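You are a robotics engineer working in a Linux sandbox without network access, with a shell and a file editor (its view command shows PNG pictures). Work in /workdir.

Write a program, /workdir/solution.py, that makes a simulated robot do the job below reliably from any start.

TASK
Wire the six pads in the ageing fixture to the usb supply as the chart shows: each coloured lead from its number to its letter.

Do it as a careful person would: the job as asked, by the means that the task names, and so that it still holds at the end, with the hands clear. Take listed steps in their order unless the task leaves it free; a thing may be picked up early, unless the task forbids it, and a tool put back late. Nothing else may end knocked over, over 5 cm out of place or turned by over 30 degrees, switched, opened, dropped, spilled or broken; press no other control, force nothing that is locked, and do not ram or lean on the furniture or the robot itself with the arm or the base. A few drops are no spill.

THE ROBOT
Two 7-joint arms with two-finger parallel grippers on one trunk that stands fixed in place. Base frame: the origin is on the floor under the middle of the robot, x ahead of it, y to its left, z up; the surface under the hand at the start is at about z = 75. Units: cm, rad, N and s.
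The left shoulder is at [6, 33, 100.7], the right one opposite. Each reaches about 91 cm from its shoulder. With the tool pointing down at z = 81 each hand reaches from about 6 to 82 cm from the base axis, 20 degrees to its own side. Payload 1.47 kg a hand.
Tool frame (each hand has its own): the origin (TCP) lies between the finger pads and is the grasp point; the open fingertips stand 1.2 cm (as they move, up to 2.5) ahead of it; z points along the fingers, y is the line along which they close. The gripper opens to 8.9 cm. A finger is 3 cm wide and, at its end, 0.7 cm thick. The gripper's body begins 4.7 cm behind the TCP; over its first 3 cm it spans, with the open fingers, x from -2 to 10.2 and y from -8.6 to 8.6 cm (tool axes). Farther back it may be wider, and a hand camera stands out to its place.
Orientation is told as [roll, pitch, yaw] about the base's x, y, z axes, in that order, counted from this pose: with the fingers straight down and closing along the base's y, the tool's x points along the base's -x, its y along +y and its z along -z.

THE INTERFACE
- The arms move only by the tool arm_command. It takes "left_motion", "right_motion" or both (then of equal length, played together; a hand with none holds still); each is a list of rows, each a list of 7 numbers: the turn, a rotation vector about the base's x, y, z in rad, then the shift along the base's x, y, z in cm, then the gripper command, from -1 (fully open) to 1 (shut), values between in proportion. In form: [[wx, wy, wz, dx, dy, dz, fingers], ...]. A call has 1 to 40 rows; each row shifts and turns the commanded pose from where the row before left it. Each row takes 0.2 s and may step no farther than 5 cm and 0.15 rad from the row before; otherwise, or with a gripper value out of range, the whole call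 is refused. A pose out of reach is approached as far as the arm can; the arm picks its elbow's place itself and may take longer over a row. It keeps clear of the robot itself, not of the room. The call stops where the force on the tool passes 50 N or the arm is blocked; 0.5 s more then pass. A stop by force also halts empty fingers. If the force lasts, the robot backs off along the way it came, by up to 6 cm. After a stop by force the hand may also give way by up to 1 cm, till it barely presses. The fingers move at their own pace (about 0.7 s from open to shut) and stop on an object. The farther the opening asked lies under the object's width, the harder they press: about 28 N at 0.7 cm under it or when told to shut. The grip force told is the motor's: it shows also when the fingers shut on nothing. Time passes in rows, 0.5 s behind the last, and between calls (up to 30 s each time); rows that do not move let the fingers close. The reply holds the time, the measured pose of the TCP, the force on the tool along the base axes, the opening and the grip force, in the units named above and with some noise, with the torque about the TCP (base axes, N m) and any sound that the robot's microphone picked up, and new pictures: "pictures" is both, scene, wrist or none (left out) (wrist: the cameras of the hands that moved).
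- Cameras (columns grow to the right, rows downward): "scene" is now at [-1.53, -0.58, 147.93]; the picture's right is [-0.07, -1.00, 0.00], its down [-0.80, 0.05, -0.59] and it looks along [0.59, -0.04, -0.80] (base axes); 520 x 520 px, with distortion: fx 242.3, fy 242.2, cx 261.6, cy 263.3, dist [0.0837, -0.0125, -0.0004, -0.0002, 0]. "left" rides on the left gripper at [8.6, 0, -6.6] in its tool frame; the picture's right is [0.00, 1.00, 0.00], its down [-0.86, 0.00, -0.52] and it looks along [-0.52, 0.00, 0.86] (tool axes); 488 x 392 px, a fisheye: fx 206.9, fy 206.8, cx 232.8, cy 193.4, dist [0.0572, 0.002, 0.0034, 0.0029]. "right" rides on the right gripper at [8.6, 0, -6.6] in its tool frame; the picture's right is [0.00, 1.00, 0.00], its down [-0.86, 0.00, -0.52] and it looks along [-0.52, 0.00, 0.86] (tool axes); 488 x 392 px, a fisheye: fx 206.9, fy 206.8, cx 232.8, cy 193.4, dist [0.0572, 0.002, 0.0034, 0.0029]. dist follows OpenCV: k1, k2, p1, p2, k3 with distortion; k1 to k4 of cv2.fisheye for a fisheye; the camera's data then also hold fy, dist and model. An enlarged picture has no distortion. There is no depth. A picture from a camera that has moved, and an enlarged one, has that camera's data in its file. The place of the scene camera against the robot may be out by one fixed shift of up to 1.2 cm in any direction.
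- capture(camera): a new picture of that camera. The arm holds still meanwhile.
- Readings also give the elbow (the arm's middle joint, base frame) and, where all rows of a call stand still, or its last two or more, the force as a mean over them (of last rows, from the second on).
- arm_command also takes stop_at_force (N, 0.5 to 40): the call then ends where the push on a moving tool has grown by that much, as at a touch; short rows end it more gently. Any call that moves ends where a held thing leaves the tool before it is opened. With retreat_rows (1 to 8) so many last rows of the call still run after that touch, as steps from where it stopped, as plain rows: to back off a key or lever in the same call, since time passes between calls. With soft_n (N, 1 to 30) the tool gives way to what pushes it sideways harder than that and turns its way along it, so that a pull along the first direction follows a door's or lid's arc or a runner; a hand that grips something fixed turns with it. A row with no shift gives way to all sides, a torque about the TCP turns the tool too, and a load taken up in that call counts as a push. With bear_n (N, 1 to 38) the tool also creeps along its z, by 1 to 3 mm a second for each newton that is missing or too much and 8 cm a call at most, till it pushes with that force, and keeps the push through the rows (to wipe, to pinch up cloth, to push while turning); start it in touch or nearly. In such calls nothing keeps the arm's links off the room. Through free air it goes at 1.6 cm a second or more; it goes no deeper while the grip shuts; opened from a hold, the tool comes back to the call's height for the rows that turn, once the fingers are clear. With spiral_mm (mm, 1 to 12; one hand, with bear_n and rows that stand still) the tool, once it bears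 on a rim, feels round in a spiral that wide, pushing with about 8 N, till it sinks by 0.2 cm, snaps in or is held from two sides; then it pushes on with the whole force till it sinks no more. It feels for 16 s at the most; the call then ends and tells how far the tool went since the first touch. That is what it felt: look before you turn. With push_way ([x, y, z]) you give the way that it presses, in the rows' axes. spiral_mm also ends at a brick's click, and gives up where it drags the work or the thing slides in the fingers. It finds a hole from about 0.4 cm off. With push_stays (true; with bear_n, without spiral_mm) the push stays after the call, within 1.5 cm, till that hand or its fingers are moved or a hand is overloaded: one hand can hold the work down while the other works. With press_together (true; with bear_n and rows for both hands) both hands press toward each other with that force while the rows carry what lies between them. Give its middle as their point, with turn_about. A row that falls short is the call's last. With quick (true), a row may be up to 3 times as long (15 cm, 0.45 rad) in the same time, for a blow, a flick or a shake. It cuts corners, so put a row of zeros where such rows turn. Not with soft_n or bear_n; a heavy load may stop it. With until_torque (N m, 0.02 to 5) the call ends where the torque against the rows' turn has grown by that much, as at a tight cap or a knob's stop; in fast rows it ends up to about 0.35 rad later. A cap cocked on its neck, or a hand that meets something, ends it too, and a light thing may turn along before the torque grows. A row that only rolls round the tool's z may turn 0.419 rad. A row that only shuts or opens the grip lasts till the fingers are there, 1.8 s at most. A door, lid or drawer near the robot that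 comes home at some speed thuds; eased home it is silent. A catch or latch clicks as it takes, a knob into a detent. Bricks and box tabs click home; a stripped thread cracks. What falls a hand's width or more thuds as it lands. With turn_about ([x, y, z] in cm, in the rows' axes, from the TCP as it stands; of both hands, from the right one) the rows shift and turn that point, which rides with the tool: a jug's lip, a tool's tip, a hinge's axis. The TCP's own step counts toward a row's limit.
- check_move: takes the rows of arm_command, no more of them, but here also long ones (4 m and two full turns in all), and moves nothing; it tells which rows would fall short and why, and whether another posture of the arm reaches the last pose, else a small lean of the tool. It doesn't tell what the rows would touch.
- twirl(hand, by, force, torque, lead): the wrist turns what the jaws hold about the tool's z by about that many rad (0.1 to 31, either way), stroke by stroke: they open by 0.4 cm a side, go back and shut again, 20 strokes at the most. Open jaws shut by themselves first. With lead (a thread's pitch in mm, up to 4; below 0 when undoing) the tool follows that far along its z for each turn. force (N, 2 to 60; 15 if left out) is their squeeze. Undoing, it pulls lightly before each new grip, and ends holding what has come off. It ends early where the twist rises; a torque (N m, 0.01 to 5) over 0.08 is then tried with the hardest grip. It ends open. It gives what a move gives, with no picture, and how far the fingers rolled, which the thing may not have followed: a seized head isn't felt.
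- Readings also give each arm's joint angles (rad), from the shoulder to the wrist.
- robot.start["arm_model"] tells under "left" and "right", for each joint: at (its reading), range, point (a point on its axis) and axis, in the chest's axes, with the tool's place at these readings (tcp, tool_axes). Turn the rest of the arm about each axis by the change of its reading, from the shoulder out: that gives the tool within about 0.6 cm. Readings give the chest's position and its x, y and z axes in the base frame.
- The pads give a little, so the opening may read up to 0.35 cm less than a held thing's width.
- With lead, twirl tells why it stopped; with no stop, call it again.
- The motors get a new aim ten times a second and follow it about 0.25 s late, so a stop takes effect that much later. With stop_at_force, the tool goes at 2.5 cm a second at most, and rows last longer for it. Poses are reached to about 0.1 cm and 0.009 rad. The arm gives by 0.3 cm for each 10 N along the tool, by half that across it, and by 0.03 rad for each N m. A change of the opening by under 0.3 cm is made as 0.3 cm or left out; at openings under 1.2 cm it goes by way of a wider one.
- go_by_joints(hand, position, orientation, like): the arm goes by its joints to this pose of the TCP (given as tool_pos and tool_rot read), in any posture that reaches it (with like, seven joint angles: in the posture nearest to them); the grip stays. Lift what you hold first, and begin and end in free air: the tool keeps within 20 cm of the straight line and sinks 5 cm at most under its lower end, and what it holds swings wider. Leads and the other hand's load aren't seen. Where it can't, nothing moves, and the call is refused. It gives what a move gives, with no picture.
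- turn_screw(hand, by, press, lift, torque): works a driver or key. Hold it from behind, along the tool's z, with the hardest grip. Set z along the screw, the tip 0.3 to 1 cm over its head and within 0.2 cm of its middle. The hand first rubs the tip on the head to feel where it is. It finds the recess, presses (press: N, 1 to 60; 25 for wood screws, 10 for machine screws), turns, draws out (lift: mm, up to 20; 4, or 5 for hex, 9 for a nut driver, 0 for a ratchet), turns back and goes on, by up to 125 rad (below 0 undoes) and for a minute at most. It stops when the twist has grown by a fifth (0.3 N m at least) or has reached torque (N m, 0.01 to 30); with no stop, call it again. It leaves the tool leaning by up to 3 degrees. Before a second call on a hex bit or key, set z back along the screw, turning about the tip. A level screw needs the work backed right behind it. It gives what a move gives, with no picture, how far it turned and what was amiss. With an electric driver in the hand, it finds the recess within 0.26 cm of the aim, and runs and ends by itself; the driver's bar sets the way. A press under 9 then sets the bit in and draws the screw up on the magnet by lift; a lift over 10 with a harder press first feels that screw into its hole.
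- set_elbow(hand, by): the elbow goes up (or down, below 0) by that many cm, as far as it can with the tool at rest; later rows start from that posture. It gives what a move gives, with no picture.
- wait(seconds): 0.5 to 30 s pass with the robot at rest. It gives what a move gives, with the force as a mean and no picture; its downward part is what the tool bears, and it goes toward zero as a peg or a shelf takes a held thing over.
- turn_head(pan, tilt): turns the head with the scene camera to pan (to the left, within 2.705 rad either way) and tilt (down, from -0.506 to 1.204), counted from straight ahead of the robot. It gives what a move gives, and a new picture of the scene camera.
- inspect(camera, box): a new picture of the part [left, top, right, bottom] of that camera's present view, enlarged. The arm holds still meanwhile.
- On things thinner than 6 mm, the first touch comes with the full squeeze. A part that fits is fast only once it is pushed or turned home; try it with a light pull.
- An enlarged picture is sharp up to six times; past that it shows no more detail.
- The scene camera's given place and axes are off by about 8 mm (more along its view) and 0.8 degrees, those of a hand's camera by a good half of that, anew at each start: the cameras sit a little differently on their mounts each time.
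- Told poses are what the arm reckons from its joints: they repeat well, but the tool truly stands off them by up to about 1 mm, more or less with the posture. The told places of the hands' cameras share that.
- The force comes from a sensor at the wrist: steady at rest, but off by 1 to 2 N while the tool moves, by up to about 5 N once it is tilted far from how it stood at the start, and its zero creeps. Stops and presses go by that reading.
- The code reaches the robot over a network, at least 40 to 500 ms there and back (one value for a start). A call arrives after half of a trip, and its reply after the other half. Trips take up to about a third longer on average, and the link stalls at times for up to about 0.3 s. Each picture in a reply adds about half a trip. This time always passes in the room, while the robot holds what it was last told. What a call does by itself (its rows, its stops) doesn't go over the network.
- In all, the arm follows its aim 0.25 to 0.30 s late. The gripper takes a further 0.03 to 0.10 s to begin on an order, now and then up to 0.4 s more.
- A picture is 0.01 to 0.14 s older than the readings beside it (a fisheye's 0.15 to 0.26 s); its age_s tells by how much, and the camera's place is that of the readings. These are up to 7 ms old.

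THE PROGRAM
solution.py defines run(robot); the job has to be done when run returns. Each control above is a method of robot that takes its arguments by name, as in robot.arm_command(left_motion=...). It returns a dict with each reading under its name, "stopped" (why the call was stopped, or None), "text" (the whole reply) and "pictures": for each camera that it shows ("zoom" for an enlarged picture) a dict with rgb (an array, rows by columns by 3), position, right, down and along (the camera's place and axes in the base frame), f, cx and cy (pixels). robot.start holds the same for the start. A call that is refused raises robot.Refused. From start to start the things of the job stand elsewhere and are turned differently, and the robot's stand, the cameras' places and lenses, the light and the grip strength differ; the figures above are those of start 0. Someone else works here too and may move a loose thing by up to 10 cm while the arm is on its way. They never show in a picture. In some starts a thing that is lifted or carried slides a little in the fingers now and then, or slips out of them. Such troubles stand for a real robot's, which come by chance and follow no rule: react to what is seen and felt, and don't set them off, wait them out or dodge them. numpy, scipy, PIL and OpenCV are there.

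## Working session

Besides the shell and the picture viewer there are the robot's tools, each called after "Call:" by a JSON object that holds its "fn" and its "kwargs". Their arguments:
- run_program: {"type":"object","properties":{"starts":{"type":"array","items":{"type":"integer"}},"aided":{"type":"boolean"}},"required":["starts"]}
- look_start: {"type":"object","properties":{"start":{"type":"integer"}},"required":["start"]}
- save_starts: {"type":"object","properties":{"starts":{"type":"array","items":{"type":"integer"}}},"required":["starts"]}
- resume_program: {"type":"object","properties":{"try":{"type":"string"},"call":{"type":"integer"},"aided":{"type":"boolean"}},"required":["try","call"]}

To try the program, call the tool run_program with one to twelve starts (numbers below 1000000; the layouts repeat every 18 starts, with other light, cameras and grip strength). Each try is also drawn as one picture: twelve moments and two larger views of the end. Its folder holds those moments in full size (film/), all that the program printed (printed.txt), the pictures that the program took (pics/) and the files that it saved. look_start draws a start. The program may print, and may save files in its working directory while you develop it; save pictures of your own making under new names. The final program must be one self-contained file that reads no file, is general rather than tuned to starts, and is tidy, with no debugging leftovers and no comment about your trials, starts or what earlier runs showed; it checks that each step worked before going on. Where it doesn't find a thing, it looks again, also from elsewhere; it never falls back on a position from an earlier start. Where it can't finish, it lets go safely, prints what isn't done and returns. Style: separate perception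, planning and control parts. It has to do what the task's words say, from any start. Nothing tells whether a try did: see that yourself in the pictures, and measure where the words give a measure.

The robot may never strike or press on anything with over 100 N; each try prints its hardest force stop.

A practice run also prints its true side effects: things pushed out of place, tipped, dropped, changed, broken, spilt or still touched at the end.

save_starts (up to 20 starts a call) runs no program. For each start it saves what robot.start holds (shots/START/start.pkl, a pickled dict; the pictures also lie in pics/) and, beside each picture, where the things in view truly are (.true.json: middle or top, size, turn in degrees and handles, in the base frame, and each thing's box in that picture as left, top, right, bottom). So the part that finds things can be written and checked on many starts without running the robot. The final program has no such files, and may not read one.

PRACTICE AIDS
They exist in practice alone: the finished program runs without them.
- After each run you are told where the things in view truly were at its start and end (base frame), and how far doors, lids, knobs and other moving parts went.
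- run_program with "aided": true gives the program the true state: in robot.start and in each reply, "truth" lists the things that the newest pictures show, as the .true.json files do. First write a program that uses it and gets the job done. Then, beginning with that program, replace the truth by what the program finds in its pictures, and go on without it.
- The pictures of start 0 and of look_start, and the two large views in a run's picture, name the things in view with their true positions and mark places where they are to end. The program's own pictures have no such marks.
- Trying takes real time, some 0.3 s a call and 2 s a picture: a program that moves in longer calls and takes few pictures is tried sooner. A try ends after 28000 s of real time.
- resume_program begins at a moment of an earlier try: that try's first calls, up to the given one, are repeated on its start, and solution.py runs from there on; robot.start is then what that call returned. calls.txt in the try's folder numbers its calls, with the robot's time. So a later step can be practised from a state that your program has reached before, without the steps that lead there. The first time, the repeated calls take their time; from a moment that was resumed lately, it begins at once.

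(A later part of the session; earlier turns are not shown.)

View /workdir/view/a.png

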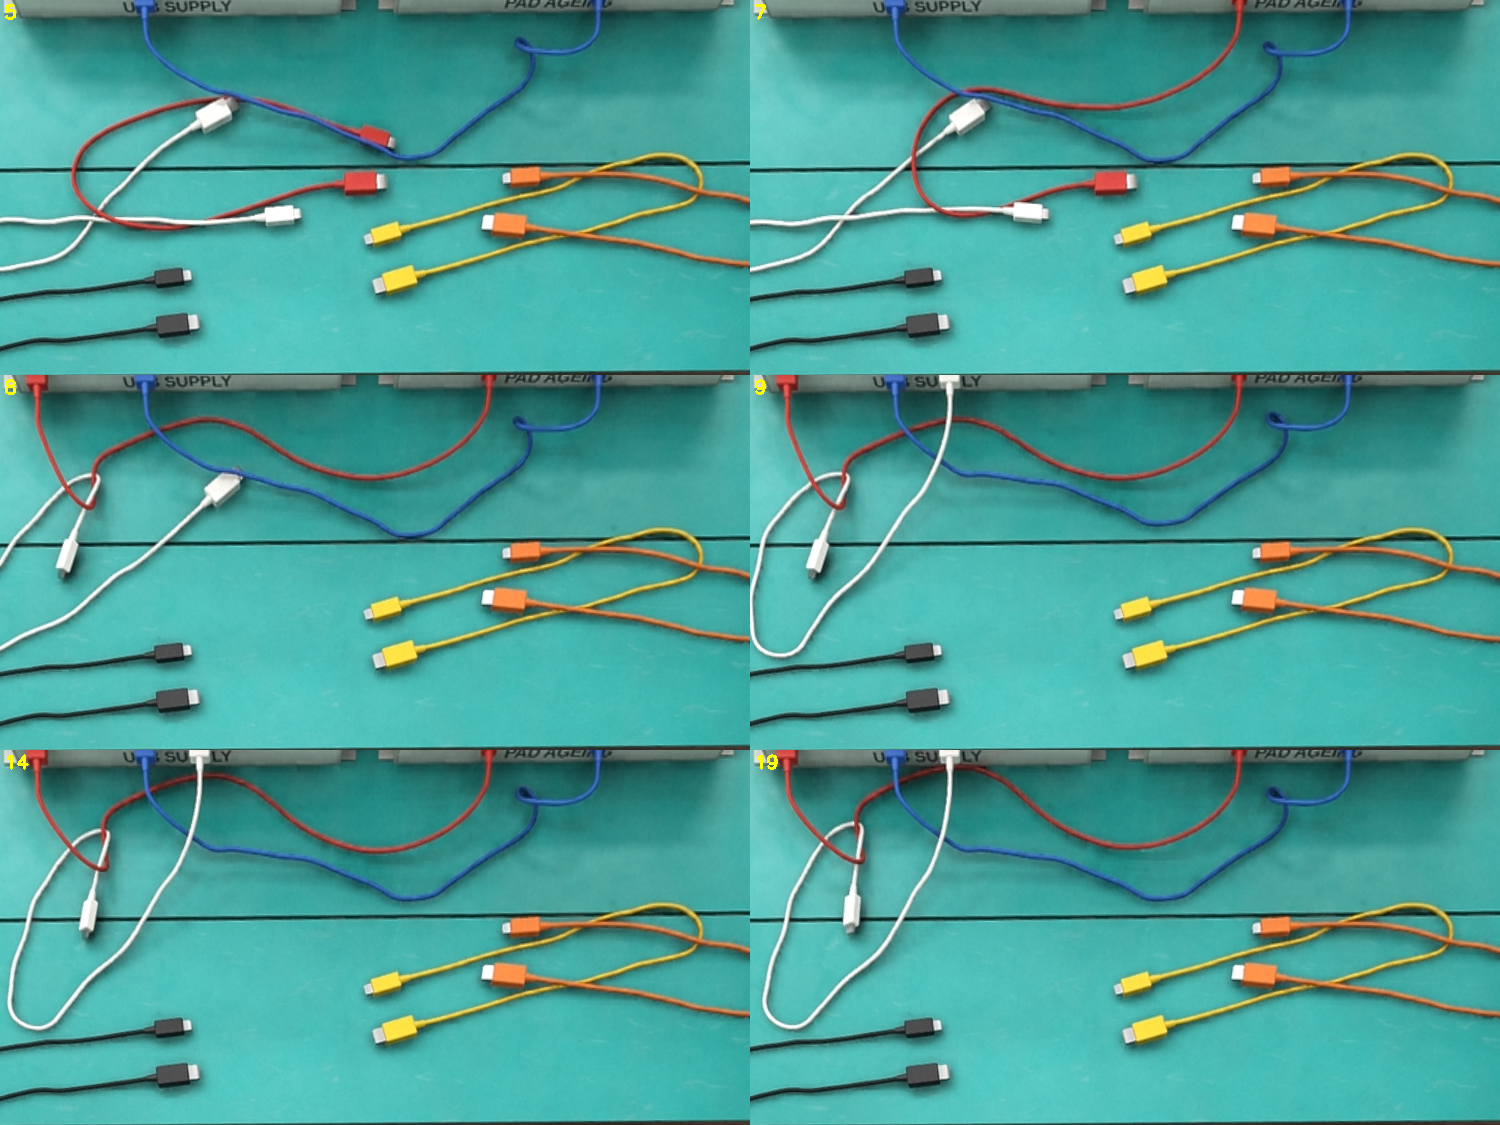

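```bash
cd /workdir && wc -l src/*.py && cat build.sh dbg.py
```

```text
  137 src/10_camera.py
  213 src/20_bench.py
   38 src/25_calib.py
  199 src/30_plugs.py
  290 src/40_plan.py
  157 src/50_control.py
   82 src/60_survey.py
  259 src/70_job.py
 1375 total
#!/bin/bash
# usage: build.sh [extra file appended]
cd /workdir; cat src/*.py $1 > solution.py; python3 -m py_compile solution.py
_LOG=[]
TIME_CAP=1100
def log(*a):
    _LOG.append(' '.join(str(x) for x in a)); open('log.txt','w').write('\n'.join(_LOG)+'\n')
def describe(g):
    if isinstance(g,Plug): return '%s %s (%.1f %.1f) %.0fdeg s%.2f'%(g.kind.name,g.colour,*g.centre[:2],np.degrees(g.yaw),g.score/g.kind.length/g.kind.width)
    if isinstance(g,Sweep): return describe(g.plug)+' | %s SWEEP %s %s cost%.1f'%(g.hand[0],g.pose.vector().round(1),g.way.round(1),g.cost)
    return describe(g.plug)+' | %s %s w%.1f off%.1f yaw%.0f lean%.2f esc%.1f cost%.1f entry%s'%(g.hand[0],'direct' if g.direct else 'MOVE',g.width,(g.pose.position-g.plug.centre)@heading(g.plug.yaw),np.degrees(g.pose.yaw),g.pose.roll,np.linalg.norm(g.escape),g.cost,'' if g.entry is None else g.pose.offset(g.pose.position+g.entry).round(1))
def show(arm, tag=''):
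    r=arm.rig.readings
    log(tag, '%.0fs'%r['time'], arm.pose.vector().round(2).tolist(), 'F', arm.reading('wrist_force').tolist(), 'w', arm.opening, arm.reading('grip_force'), (r['stopped'] or '')[:50])
def finish(job):
    print('seated',len(job.bench.seated),'actions',sum(not l.startswith(' ') and '|' in l for l in _LOG),'probes',sum(l.startswith('  probe') for l in _LOG),'sounds',job.rig.sounds)
```

```bash
cd /workdir && cat src/10_camera.py src/20_bench.py
```

```text
"""Wires six pads to a USB supply as the chart on the bench shows.

Perception finds the socket rows, the chart and the plugs in the pictures.
Planning picks the next plug, the hand and the grip.  Control moves the arms.
Units: cm, rad, N; everything is in the robot's base frame unless noted.
"""
import re
from dataclasses import dataclass, replace
from itertools import combinations, product

import cv2
import numpy as np
from scipy import ndimage
from scipy.optimize import least_squares, linear_sum_assignment, minimize
from scipy.spatial.transform import Rotation

# =============================================================================
# Sizes of the parts and of the robot
# =============================================================================

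TABLE_Z = 75.0
SOCKET_HEIGHT = 4.2       # middle of a socket over the table
SOCKET_PITCH = 4.5
LABEL_HEIGHT = 1.9        # middle of a label over its socket
BOX_WIDTH, BOX_DEPTH, BOX_HEIGHT = 28.0, 11.0, 8.0
CORD = 0.36               # thickness of a lead
COLOURS = ("red", "orange", "yellow", "blue", "white", "black")

FINGERTIP = 2.55          # ahead of the TCP at small openings
FINGER_WIDTH, FINGER_THICKNESS = 3.0, 0.45
FULL_OPENING = 8.9
CAMERA_MOUNT = np.array([8.6, 0.0, -6.6])
SIDE = {"left": 1, "right": -1}
UP = np.array([0.0, 0.0, 1.0])


@dataclass(frozen=True)
class Kind:
    """Shape of a plug: its body, the metal tip ahead of it, the sleeve behind it."""
    name: str
    length: float
    width: float
    height: float
    tip_length: float
    tip_width: float
    tip_height: float
    sleeve: float = 0.8


WIDE = Kind("wide", 2.8, 1.6, 0.9, 1.05, 1.2, 0.45)
SMALL = Kind("small", 2.5, 1.3, 0.8, 0.7, 0.84, 0.26)


# =============================================================================
# Geometry
# =============================================================================

def heading(yaw):
    return np.array([np.cos(yaw), np.sin(yaw), 0.0])


def across(yaw):
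    """The level unit vector to the left of a heading."""
    return np.array([-np.sin(yaw), np.cos(yaw), 0.0])


def wrap(angle):
    return (angle + np.pi) % (2 * np.pi) - np.pi


def tool_axes(roll=0.0, pitch=0.0, yaw=0.0):
    """The tool's axes (columns) for an orientation as the robot tells it."""
    return Rotation.from_euler("xyz", [roll, pitch, yaw]).as_matrix() @ np.diag([-1.0, 1.0, -1.0])


class View:
    """A picture and its camera; error is the camera's (turn, shift) off its told pose."""

    def __init__(self, picture, error=np.zeros(6)):
        self.picture = picture
        self.rgb = picture["rgb"]
        u, _, vt = np.linalg.svd(np.array([picture[k] for k in ("right", "down", "along")], float))
        told = u @ vt
        self.axes = Rotation.from_rotvec(error[:3]).as_matrix().T @ told
        self.position = np.asarray(picture["position"], float) + error[3:] @ told
        self.focal = np.array([picture["f"], picture.get("fy", picture["f"])], float)
        self.centre = np.array([picture["cx"], picture["cy"]], float)
        self.model = picture.get("model")
        self.dist = np.asarray(picture.get("dist", ()), float)

    def _stretch(self, r2):
        """The lens's radial stretch."""
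        k = self.dist if self.model == "fisheye" else self.dist[[0, 1, 4]]
        return 1 + sum(c * r2 ** (i + 1) for i, c in enumerate(k))

    def project(self, points):
        c = (np.asarray(points, float) - self.position) @ self.axes.T
        if self.model == "fisheye":
            r = np.hypot(c[..., :1], c[..., 1:2]) + 1e-12
            xy = c[..., :2] / r * np.arctan2(r, c[..., 2:])
        else:
            xy = c[..., :2] / np.maximum(c[..., 2:], 1e-3)
        if self.model:
            xy = xy * self._stretch(np.minimum((xy ** 2).sum(-1, keepdims=True), 3.0))
        return xy * self.focal + self.centre

    def rays(self, pixels):
        seen = xy = (np.asarray(pixels, float) - self.centre) / self.focal
        for _ in range(15 if self.model else 0):
            xy = seen / self._stretch((xy ** 2).sum(-1, keepdims=True))
        r = np.hypot(xy[..., :1], xy[..., 1:]) + 1e-12
        angle = r if self.model == "fisheye" else np.arctan(r)
        return np.concatenate([xy / r * np.sin(angle), np.cos(angle)], -1) @ self.axes

    def on_plane(self, pixels, point, normal=UP):
        rays = self.rays(pixels)
        return self.position + rays * ((point - self.position) @ normal / (rays @ normal))[..., None]

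    def shows(self, points, margin=2):
        pixels = self.project(points)
        size = np.array(self.rgb.shape[1::-1])
        return ((pixels >= margin) & (pixels <= size - 1 - margin)).all(-1)

    def sample(self, points, image=None):
        """The picture (or an image laid out like it) at a 2-D array of points."""
        pixels = self.project(points).astype(np.float32)
        return cv2.remap(self.rgb if image is None else image, pixels[..., 0], pixels[..., 1],
                         cv2.INTER_LINEAR, borderMode=cv2.BORDER_REPLICATE)


def patch(centre, right, down, width, height, step):
    """A grid of points on a plane, laid out like a picture."""
    u = np.arange(-width / 2 + step / 2, width / 2, step)
    v = np.arange(-height / 2 + step / 2, height / 2, step)
    return centre + u[None, :, None] * right + v[:, None, None] * down


# =============================================================================
# Perception: the socket rows and the chart
# =============================================================================

@dataclass
class Panel:
    """A row of six sockets; yaw is the way in which a plug goes in."""
    centre: np.ndarray
    yaw: float

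    def sockets(self):
        return self.centre + np.outer(2.5 - np.arange(6), across(self.yaw)) * SOCKET_PITCH

    def with_neighbours(self):
        """This row, and the two that it could be mistaken for: one socket to either side."""
        return [Panel(self.centre + n * SOCKET_PITCH * across(self.yaw), self.yaw) for n in (0, -1, 1)]

    def distance(self, points):
        """Level distance of points from the box."""
        d = np.asarray(points) - self.centre
        ahead = np.abs(d @ heading(self.yaw) - BOX_DEPTH / 2) - BOX_DEPTH / 2
        aside = np.abs(d @ across(self.yaw)) - BOX_WIDTH / 2
        return np.hypot(np.maximum(ahead, 0), np.maximum(aside, 0))


def grey(rgb):
    return rgb.astype(np.float32).mean(-1)


def ink(rgb, size):
    """How much darker than its ground each pixel is (0 to 1), for marks under size pixels."""
    level = cv2.GaussianBlur(grey(rgb), (0, 0), 0.5)
    ground = cv2.morphologyEx(cv2.GaussianBlur(level, (0, 0), 1.0), cv2.MORPH_CLOSE,
                              np.ones((size, size), np.uint8))
    return np.clip(1 - level / (ground + 1), 0, 1)


def blobs(mask, least):
    """The pixels (column, row) of each connected part of a mask."""
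    labels, _ = ndimage.label(mask, np.ones((3, 3)))
    found = []
    for i, where in enumerate(ndimage.find_objects(labels), 1):
        rows, columns = np.nonzero(labels[where] == i)
        if len(rows) >= least:
            found.append(np.column_stack([columns + where[1].start, rows + where[0].start]))
    return found


def find_panels(view):
    """The rows of six dark slots in a picture of the head camera, the widest slots first."""
    level = (TABLE_Z + SOCKET_HEIGHT) * UP
    size = int(view.focal[0] / 60) | 1
    darkness = ink(view.rgb, size)
    marks, widths = [], []
    for pixels in blobs(darkness > 0.25, 3):
        middle = view.on_plane(pixels.mean(0), level)
        ahead = (middle - view.position) * [1, 1, 0]
        if middle[0] < 0 or np.linalg.norm(ahead) > 130:
            continue
        on_face = view.on_plane(pixels, middle, np.array([1.0, 0.0, 0.0]))
        width, height = on_face[:, 1:].std(0) * 12 ** 0.5
        if 0.6 < width < 2.0 and height < min(0.75 * width, 1.1):
            marks.append(middle)
            widths.append(width)
    marks, widths, rows = np.array(marks), np.array(widths), []
    for a, b in combinations(range(len(marks)), 2):
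        span = (marks[a] - marks[b]) * np.sign(marks[a][1] - marks[b][1])
        yaw = np.arctan2(-span[0], span[1])
        if abs(np.linalg.norm(span) - 5 * SOCKET_PITCH) > 1.0 or abs(yaw) > 0.8:
            continue
        expected = np.linspace(marks[a], marks[b], 6)
        gaps = np.linalg.norm(expected[:, None] - marks, axis=-1)
        if gaps.min(1).max() < 0.35:
            members = gaps.argmin(1)
            rows.append((widths[members].mean(), Panel(marks[members].mean(0), yaw)))
    return [panel for _, panel in sorted(rows, key=lambda row: -row[0])]


def find_slots(view, panel, reach):
    """The pixels of the middles of the panel's slots, by socket, sought within reach (cm)."""
    step, found = 0.04, {}
    for index, socket in enumerate(panel.sockets()):
        points = patch(socket, -across(panel.yaw), -UP, 3.0 + 2 * reach, 1.6 + 2 * reach, step)
        sight = socket - view.position
        if not view.shows(socket, 8) or sight @ heading(panel.yaw) < 0.3 * np.linalg.norm(sight):
            continue
        level = cv2.GaussianBlur(grey(view.sample(points)), (0, 0), 1.0)
        ground = cv2.morphologyEx(level, cv2.MORPH_CLOSE, np.ones((31, 31), np.uint8))
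        darkness = 1 - level / (ground + 1)
        nearest = reach
        for cells in blobs(darkness > 0.4, 60):
            width, height = cells.std(0) * step * 12 ** 0.5
            filled = len(cells) * step ** 2 / (width * height + 1e-6)
            if not (0.75 < width < 1.6 and 0.2 < height < 0.8 and filled > 0.9):
                continue
            near = np.zeros(level.shape, np.uint8)
            near[cells[:, 1], cells[:, 0]] = 1
            weight = np.clip(darkness - 0.25, 0, 0.3) * cv2.dilate(near, np.ones((5, 5), np.uint8))
            middle = (points * weight[..., None]).sum((0, 1)) / weight.sum()
            if np.linalg.norm(middle - socket) < nearest:
                nearest, found[index] = np.linalg.norm(middle - socket), view.project(middle)
    return found


def find_again(view, panel):
    """The panel where this view has it, if that is a few cm from where it is thought to be."""
    shifts = sorted(product(range(-3, 4), repeat=2), key=np.linalg.norm)
    return max((Panel(panel.centre + [x, y, 0], panel.yaw) for x, y in shifts),
               key=lambda shifted: len(find_slots(view, shifted, 0.7)))


def glyph(darkness):
    """A printed sign, centred and scaled to a standard size, as a unit vector."""
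    moments = cv2.moments(darkness)
    x, y = moments["m10"] / moments["m00"], moments["m01"] / moments["m00"]
    sx, sy = np.sqrt(np.array([moments["mu20"], moments["mu02"]]) / moments["m00"]) / 7
    shape = cv2.warpAffine(darkness, np.array([[sx, 0, x - 16 * sx], [0, sy, y - 16 * sy]]), (33, 33),
                           flags=cv2.INTER_LINEAR | cv2.WARP_INVERSE_MAP)
    shape = cv2.GaussianBlur(shape, (0, 0), 1.5)
    shape -= shape.mean()
    return shape.ravel() / np.linalg.norm(shape)


def read_labels(view, panel):
    """The signs printed over the panel's sockets."""
    signs = []
    for socket in panel.sockets():
        points = patch(socket + LABEL_HEIGHT * UP, -across(panel.yaw), -UP, 2.8, 2.4, 0.04)
        level = grey(view.sample(points))
        darkness = 1 - level / np.percentile(level, 70)
        signs.append(glyph(np.clip(darkness / darkness.max() - 0.25, 0, 1).astype(np.float32)))
    return np.array(signs)


def name_colour(rgb, paper):
    """The name of a printed colour, seen beside white paper."""
    colour = np.float32(rgb / paper)
    hue, saturation, value = cv2.cvtColor(colour[None, None], cv2.COLOR_RGB2HSV)[0, 0]
    if value < 0.4:
        return "black"
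    if saturation < 0.3:
        return "white"
    hues = {"red": 0, "orange": 22, "yellow": 48, "blue": 220}
    return min(hues, key=lambda name: abs(wrap(np.radians(hue - hues[name]))))


def find_bars(rgb):
    """The left and right ends of the chart's strongly coloured bars, from the top."""
    hue, saturation, value = cv2.split(cv2.cvtColor(rgb, cv2.COLOR_RGB2HSV))
    coloured = np.uint8((saturation > 120) & (value > 50) & ((hue < 35) | (hue > 100)))
    bars = []
    for pixels in blobs(cv2.morphologyEx(coloured, cv2.MORPH_CLOSE, np.ones((1, 15), np.uint8)), 60):
        middle = pixels.mean(0)
        axis = np.linalg.svd(pixels - middle, full_matrices=False)[2][0]
        axis = axis * np.sign(axis[0])
        along, aside = (pixels - middle) @ axis, (pixels - middle) @ [-axis[1], axis[0]]
        length, thickness = np.ptp(along), np.ptp(aside) + 1
        if 5 < length / thickness < 16 and axis[0] > 0.85 and len(pixels) > 0.5 * length * thickness:
            bars.append((middle + along.min() * axis, middle + along.max() * axis))
    bars, stack = np.array(bars).reshape(-1, 2, 2), np.zeros((0, 2, 2))
    for bar in bars:
        span = bar[1] - bar[0]
        offsets = (bars - bar) @ np.array([span, [-span[1], span[0]]]).T / (span @ span)
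        alike = bars[(np.abs(offsets) < [0.2, 0.9]).all((1, 2))]
        if len(alike) > len(stack):
            stack = alike[np.argsort(alike[:, 0, 1])]
    return stack if len(stack) >= 3 else None


def read_chart(rgb):
    """Each colour's pair of signs (left, right of its bar), or None if the chart isn't clear."""
    bars = find_bars(rgb)
    if bars is None:
        return None
    unit, margin = 300, 150
    drop = unit * np.linalg.norm(bars[-1].mean(0) - bars[0].mean(0)) / np.linalg.norm(bars[:, 1] - bars[:, 0], axis=1).mean()
    top = unit - drop / 2
    corners = np.float32([[margin, top], [margin + unit, top], [margin, top + drop], [margin + unit, top + drop]])
    sheet = cv2.warpPerspective(rgb, cv2.getPerspectiveTransform(np.float32(bars[[0, -1]].reshape(4, 2)), corners),
                                (2 * unit, 2 * unit))
    darkness = ink(sheet, 31)
    columns = []
    for low, high in ((margin - 110, margin - 10), (margin + unit + 10, margin + unit + 110)):
        signs = []
        for pixels in blobs(darkness > 0.35, 60):
            (left, upper), (right, lower) = pixels.min(0), pixels.max(0)
            if low < left and right < high and 26 < lower - upper < 60 and right - left > 10:
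                cut = darkness[max(upper - 2, 0):lower + 3, left - 2:right + 3]
                signs.append(((upper + lower) // 2, glyph(np.clip(cut / cut.max() - 0.25, 0, 1))))
        columns.append([s for s in signs if sum(abs(s[0] - other[0]) < 15 for other in signs) == 1])
    chart = {}
    for row, number in columns[0]:
        for other_row, letter in columns[1]:
            if abs(row - other_row) < 10:
                line = sheet[row - 4:row + 5].astype(np.float32)
                paper = np.median(line[:, margin - 22:margin - 10], (0, 1))
                colour = name_colour(np.median(line[:, margin + 12:margin + 50], (0, 1)), paper)
                if colour in chart:
                    return None
                chart[colour] = (number, letter)
    return chart if len(chart) == 6 else None


def match_signs(signs, labels):
    """For each of the chart's signs the socket that bears it, or None if that is in doubt."""
    likeness = np.array(signs) @ labels.T
    _, order = linear_sum_assignment(-likeness)
    matched = likeness[:, order]
    own = np.diag(matched)
    lead = own[:, None] + own[None, :] - matched - matched.T + np.eye(len(own))
    return order if own.min() > 0.6 and lead.min() > 0.05 else None
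```

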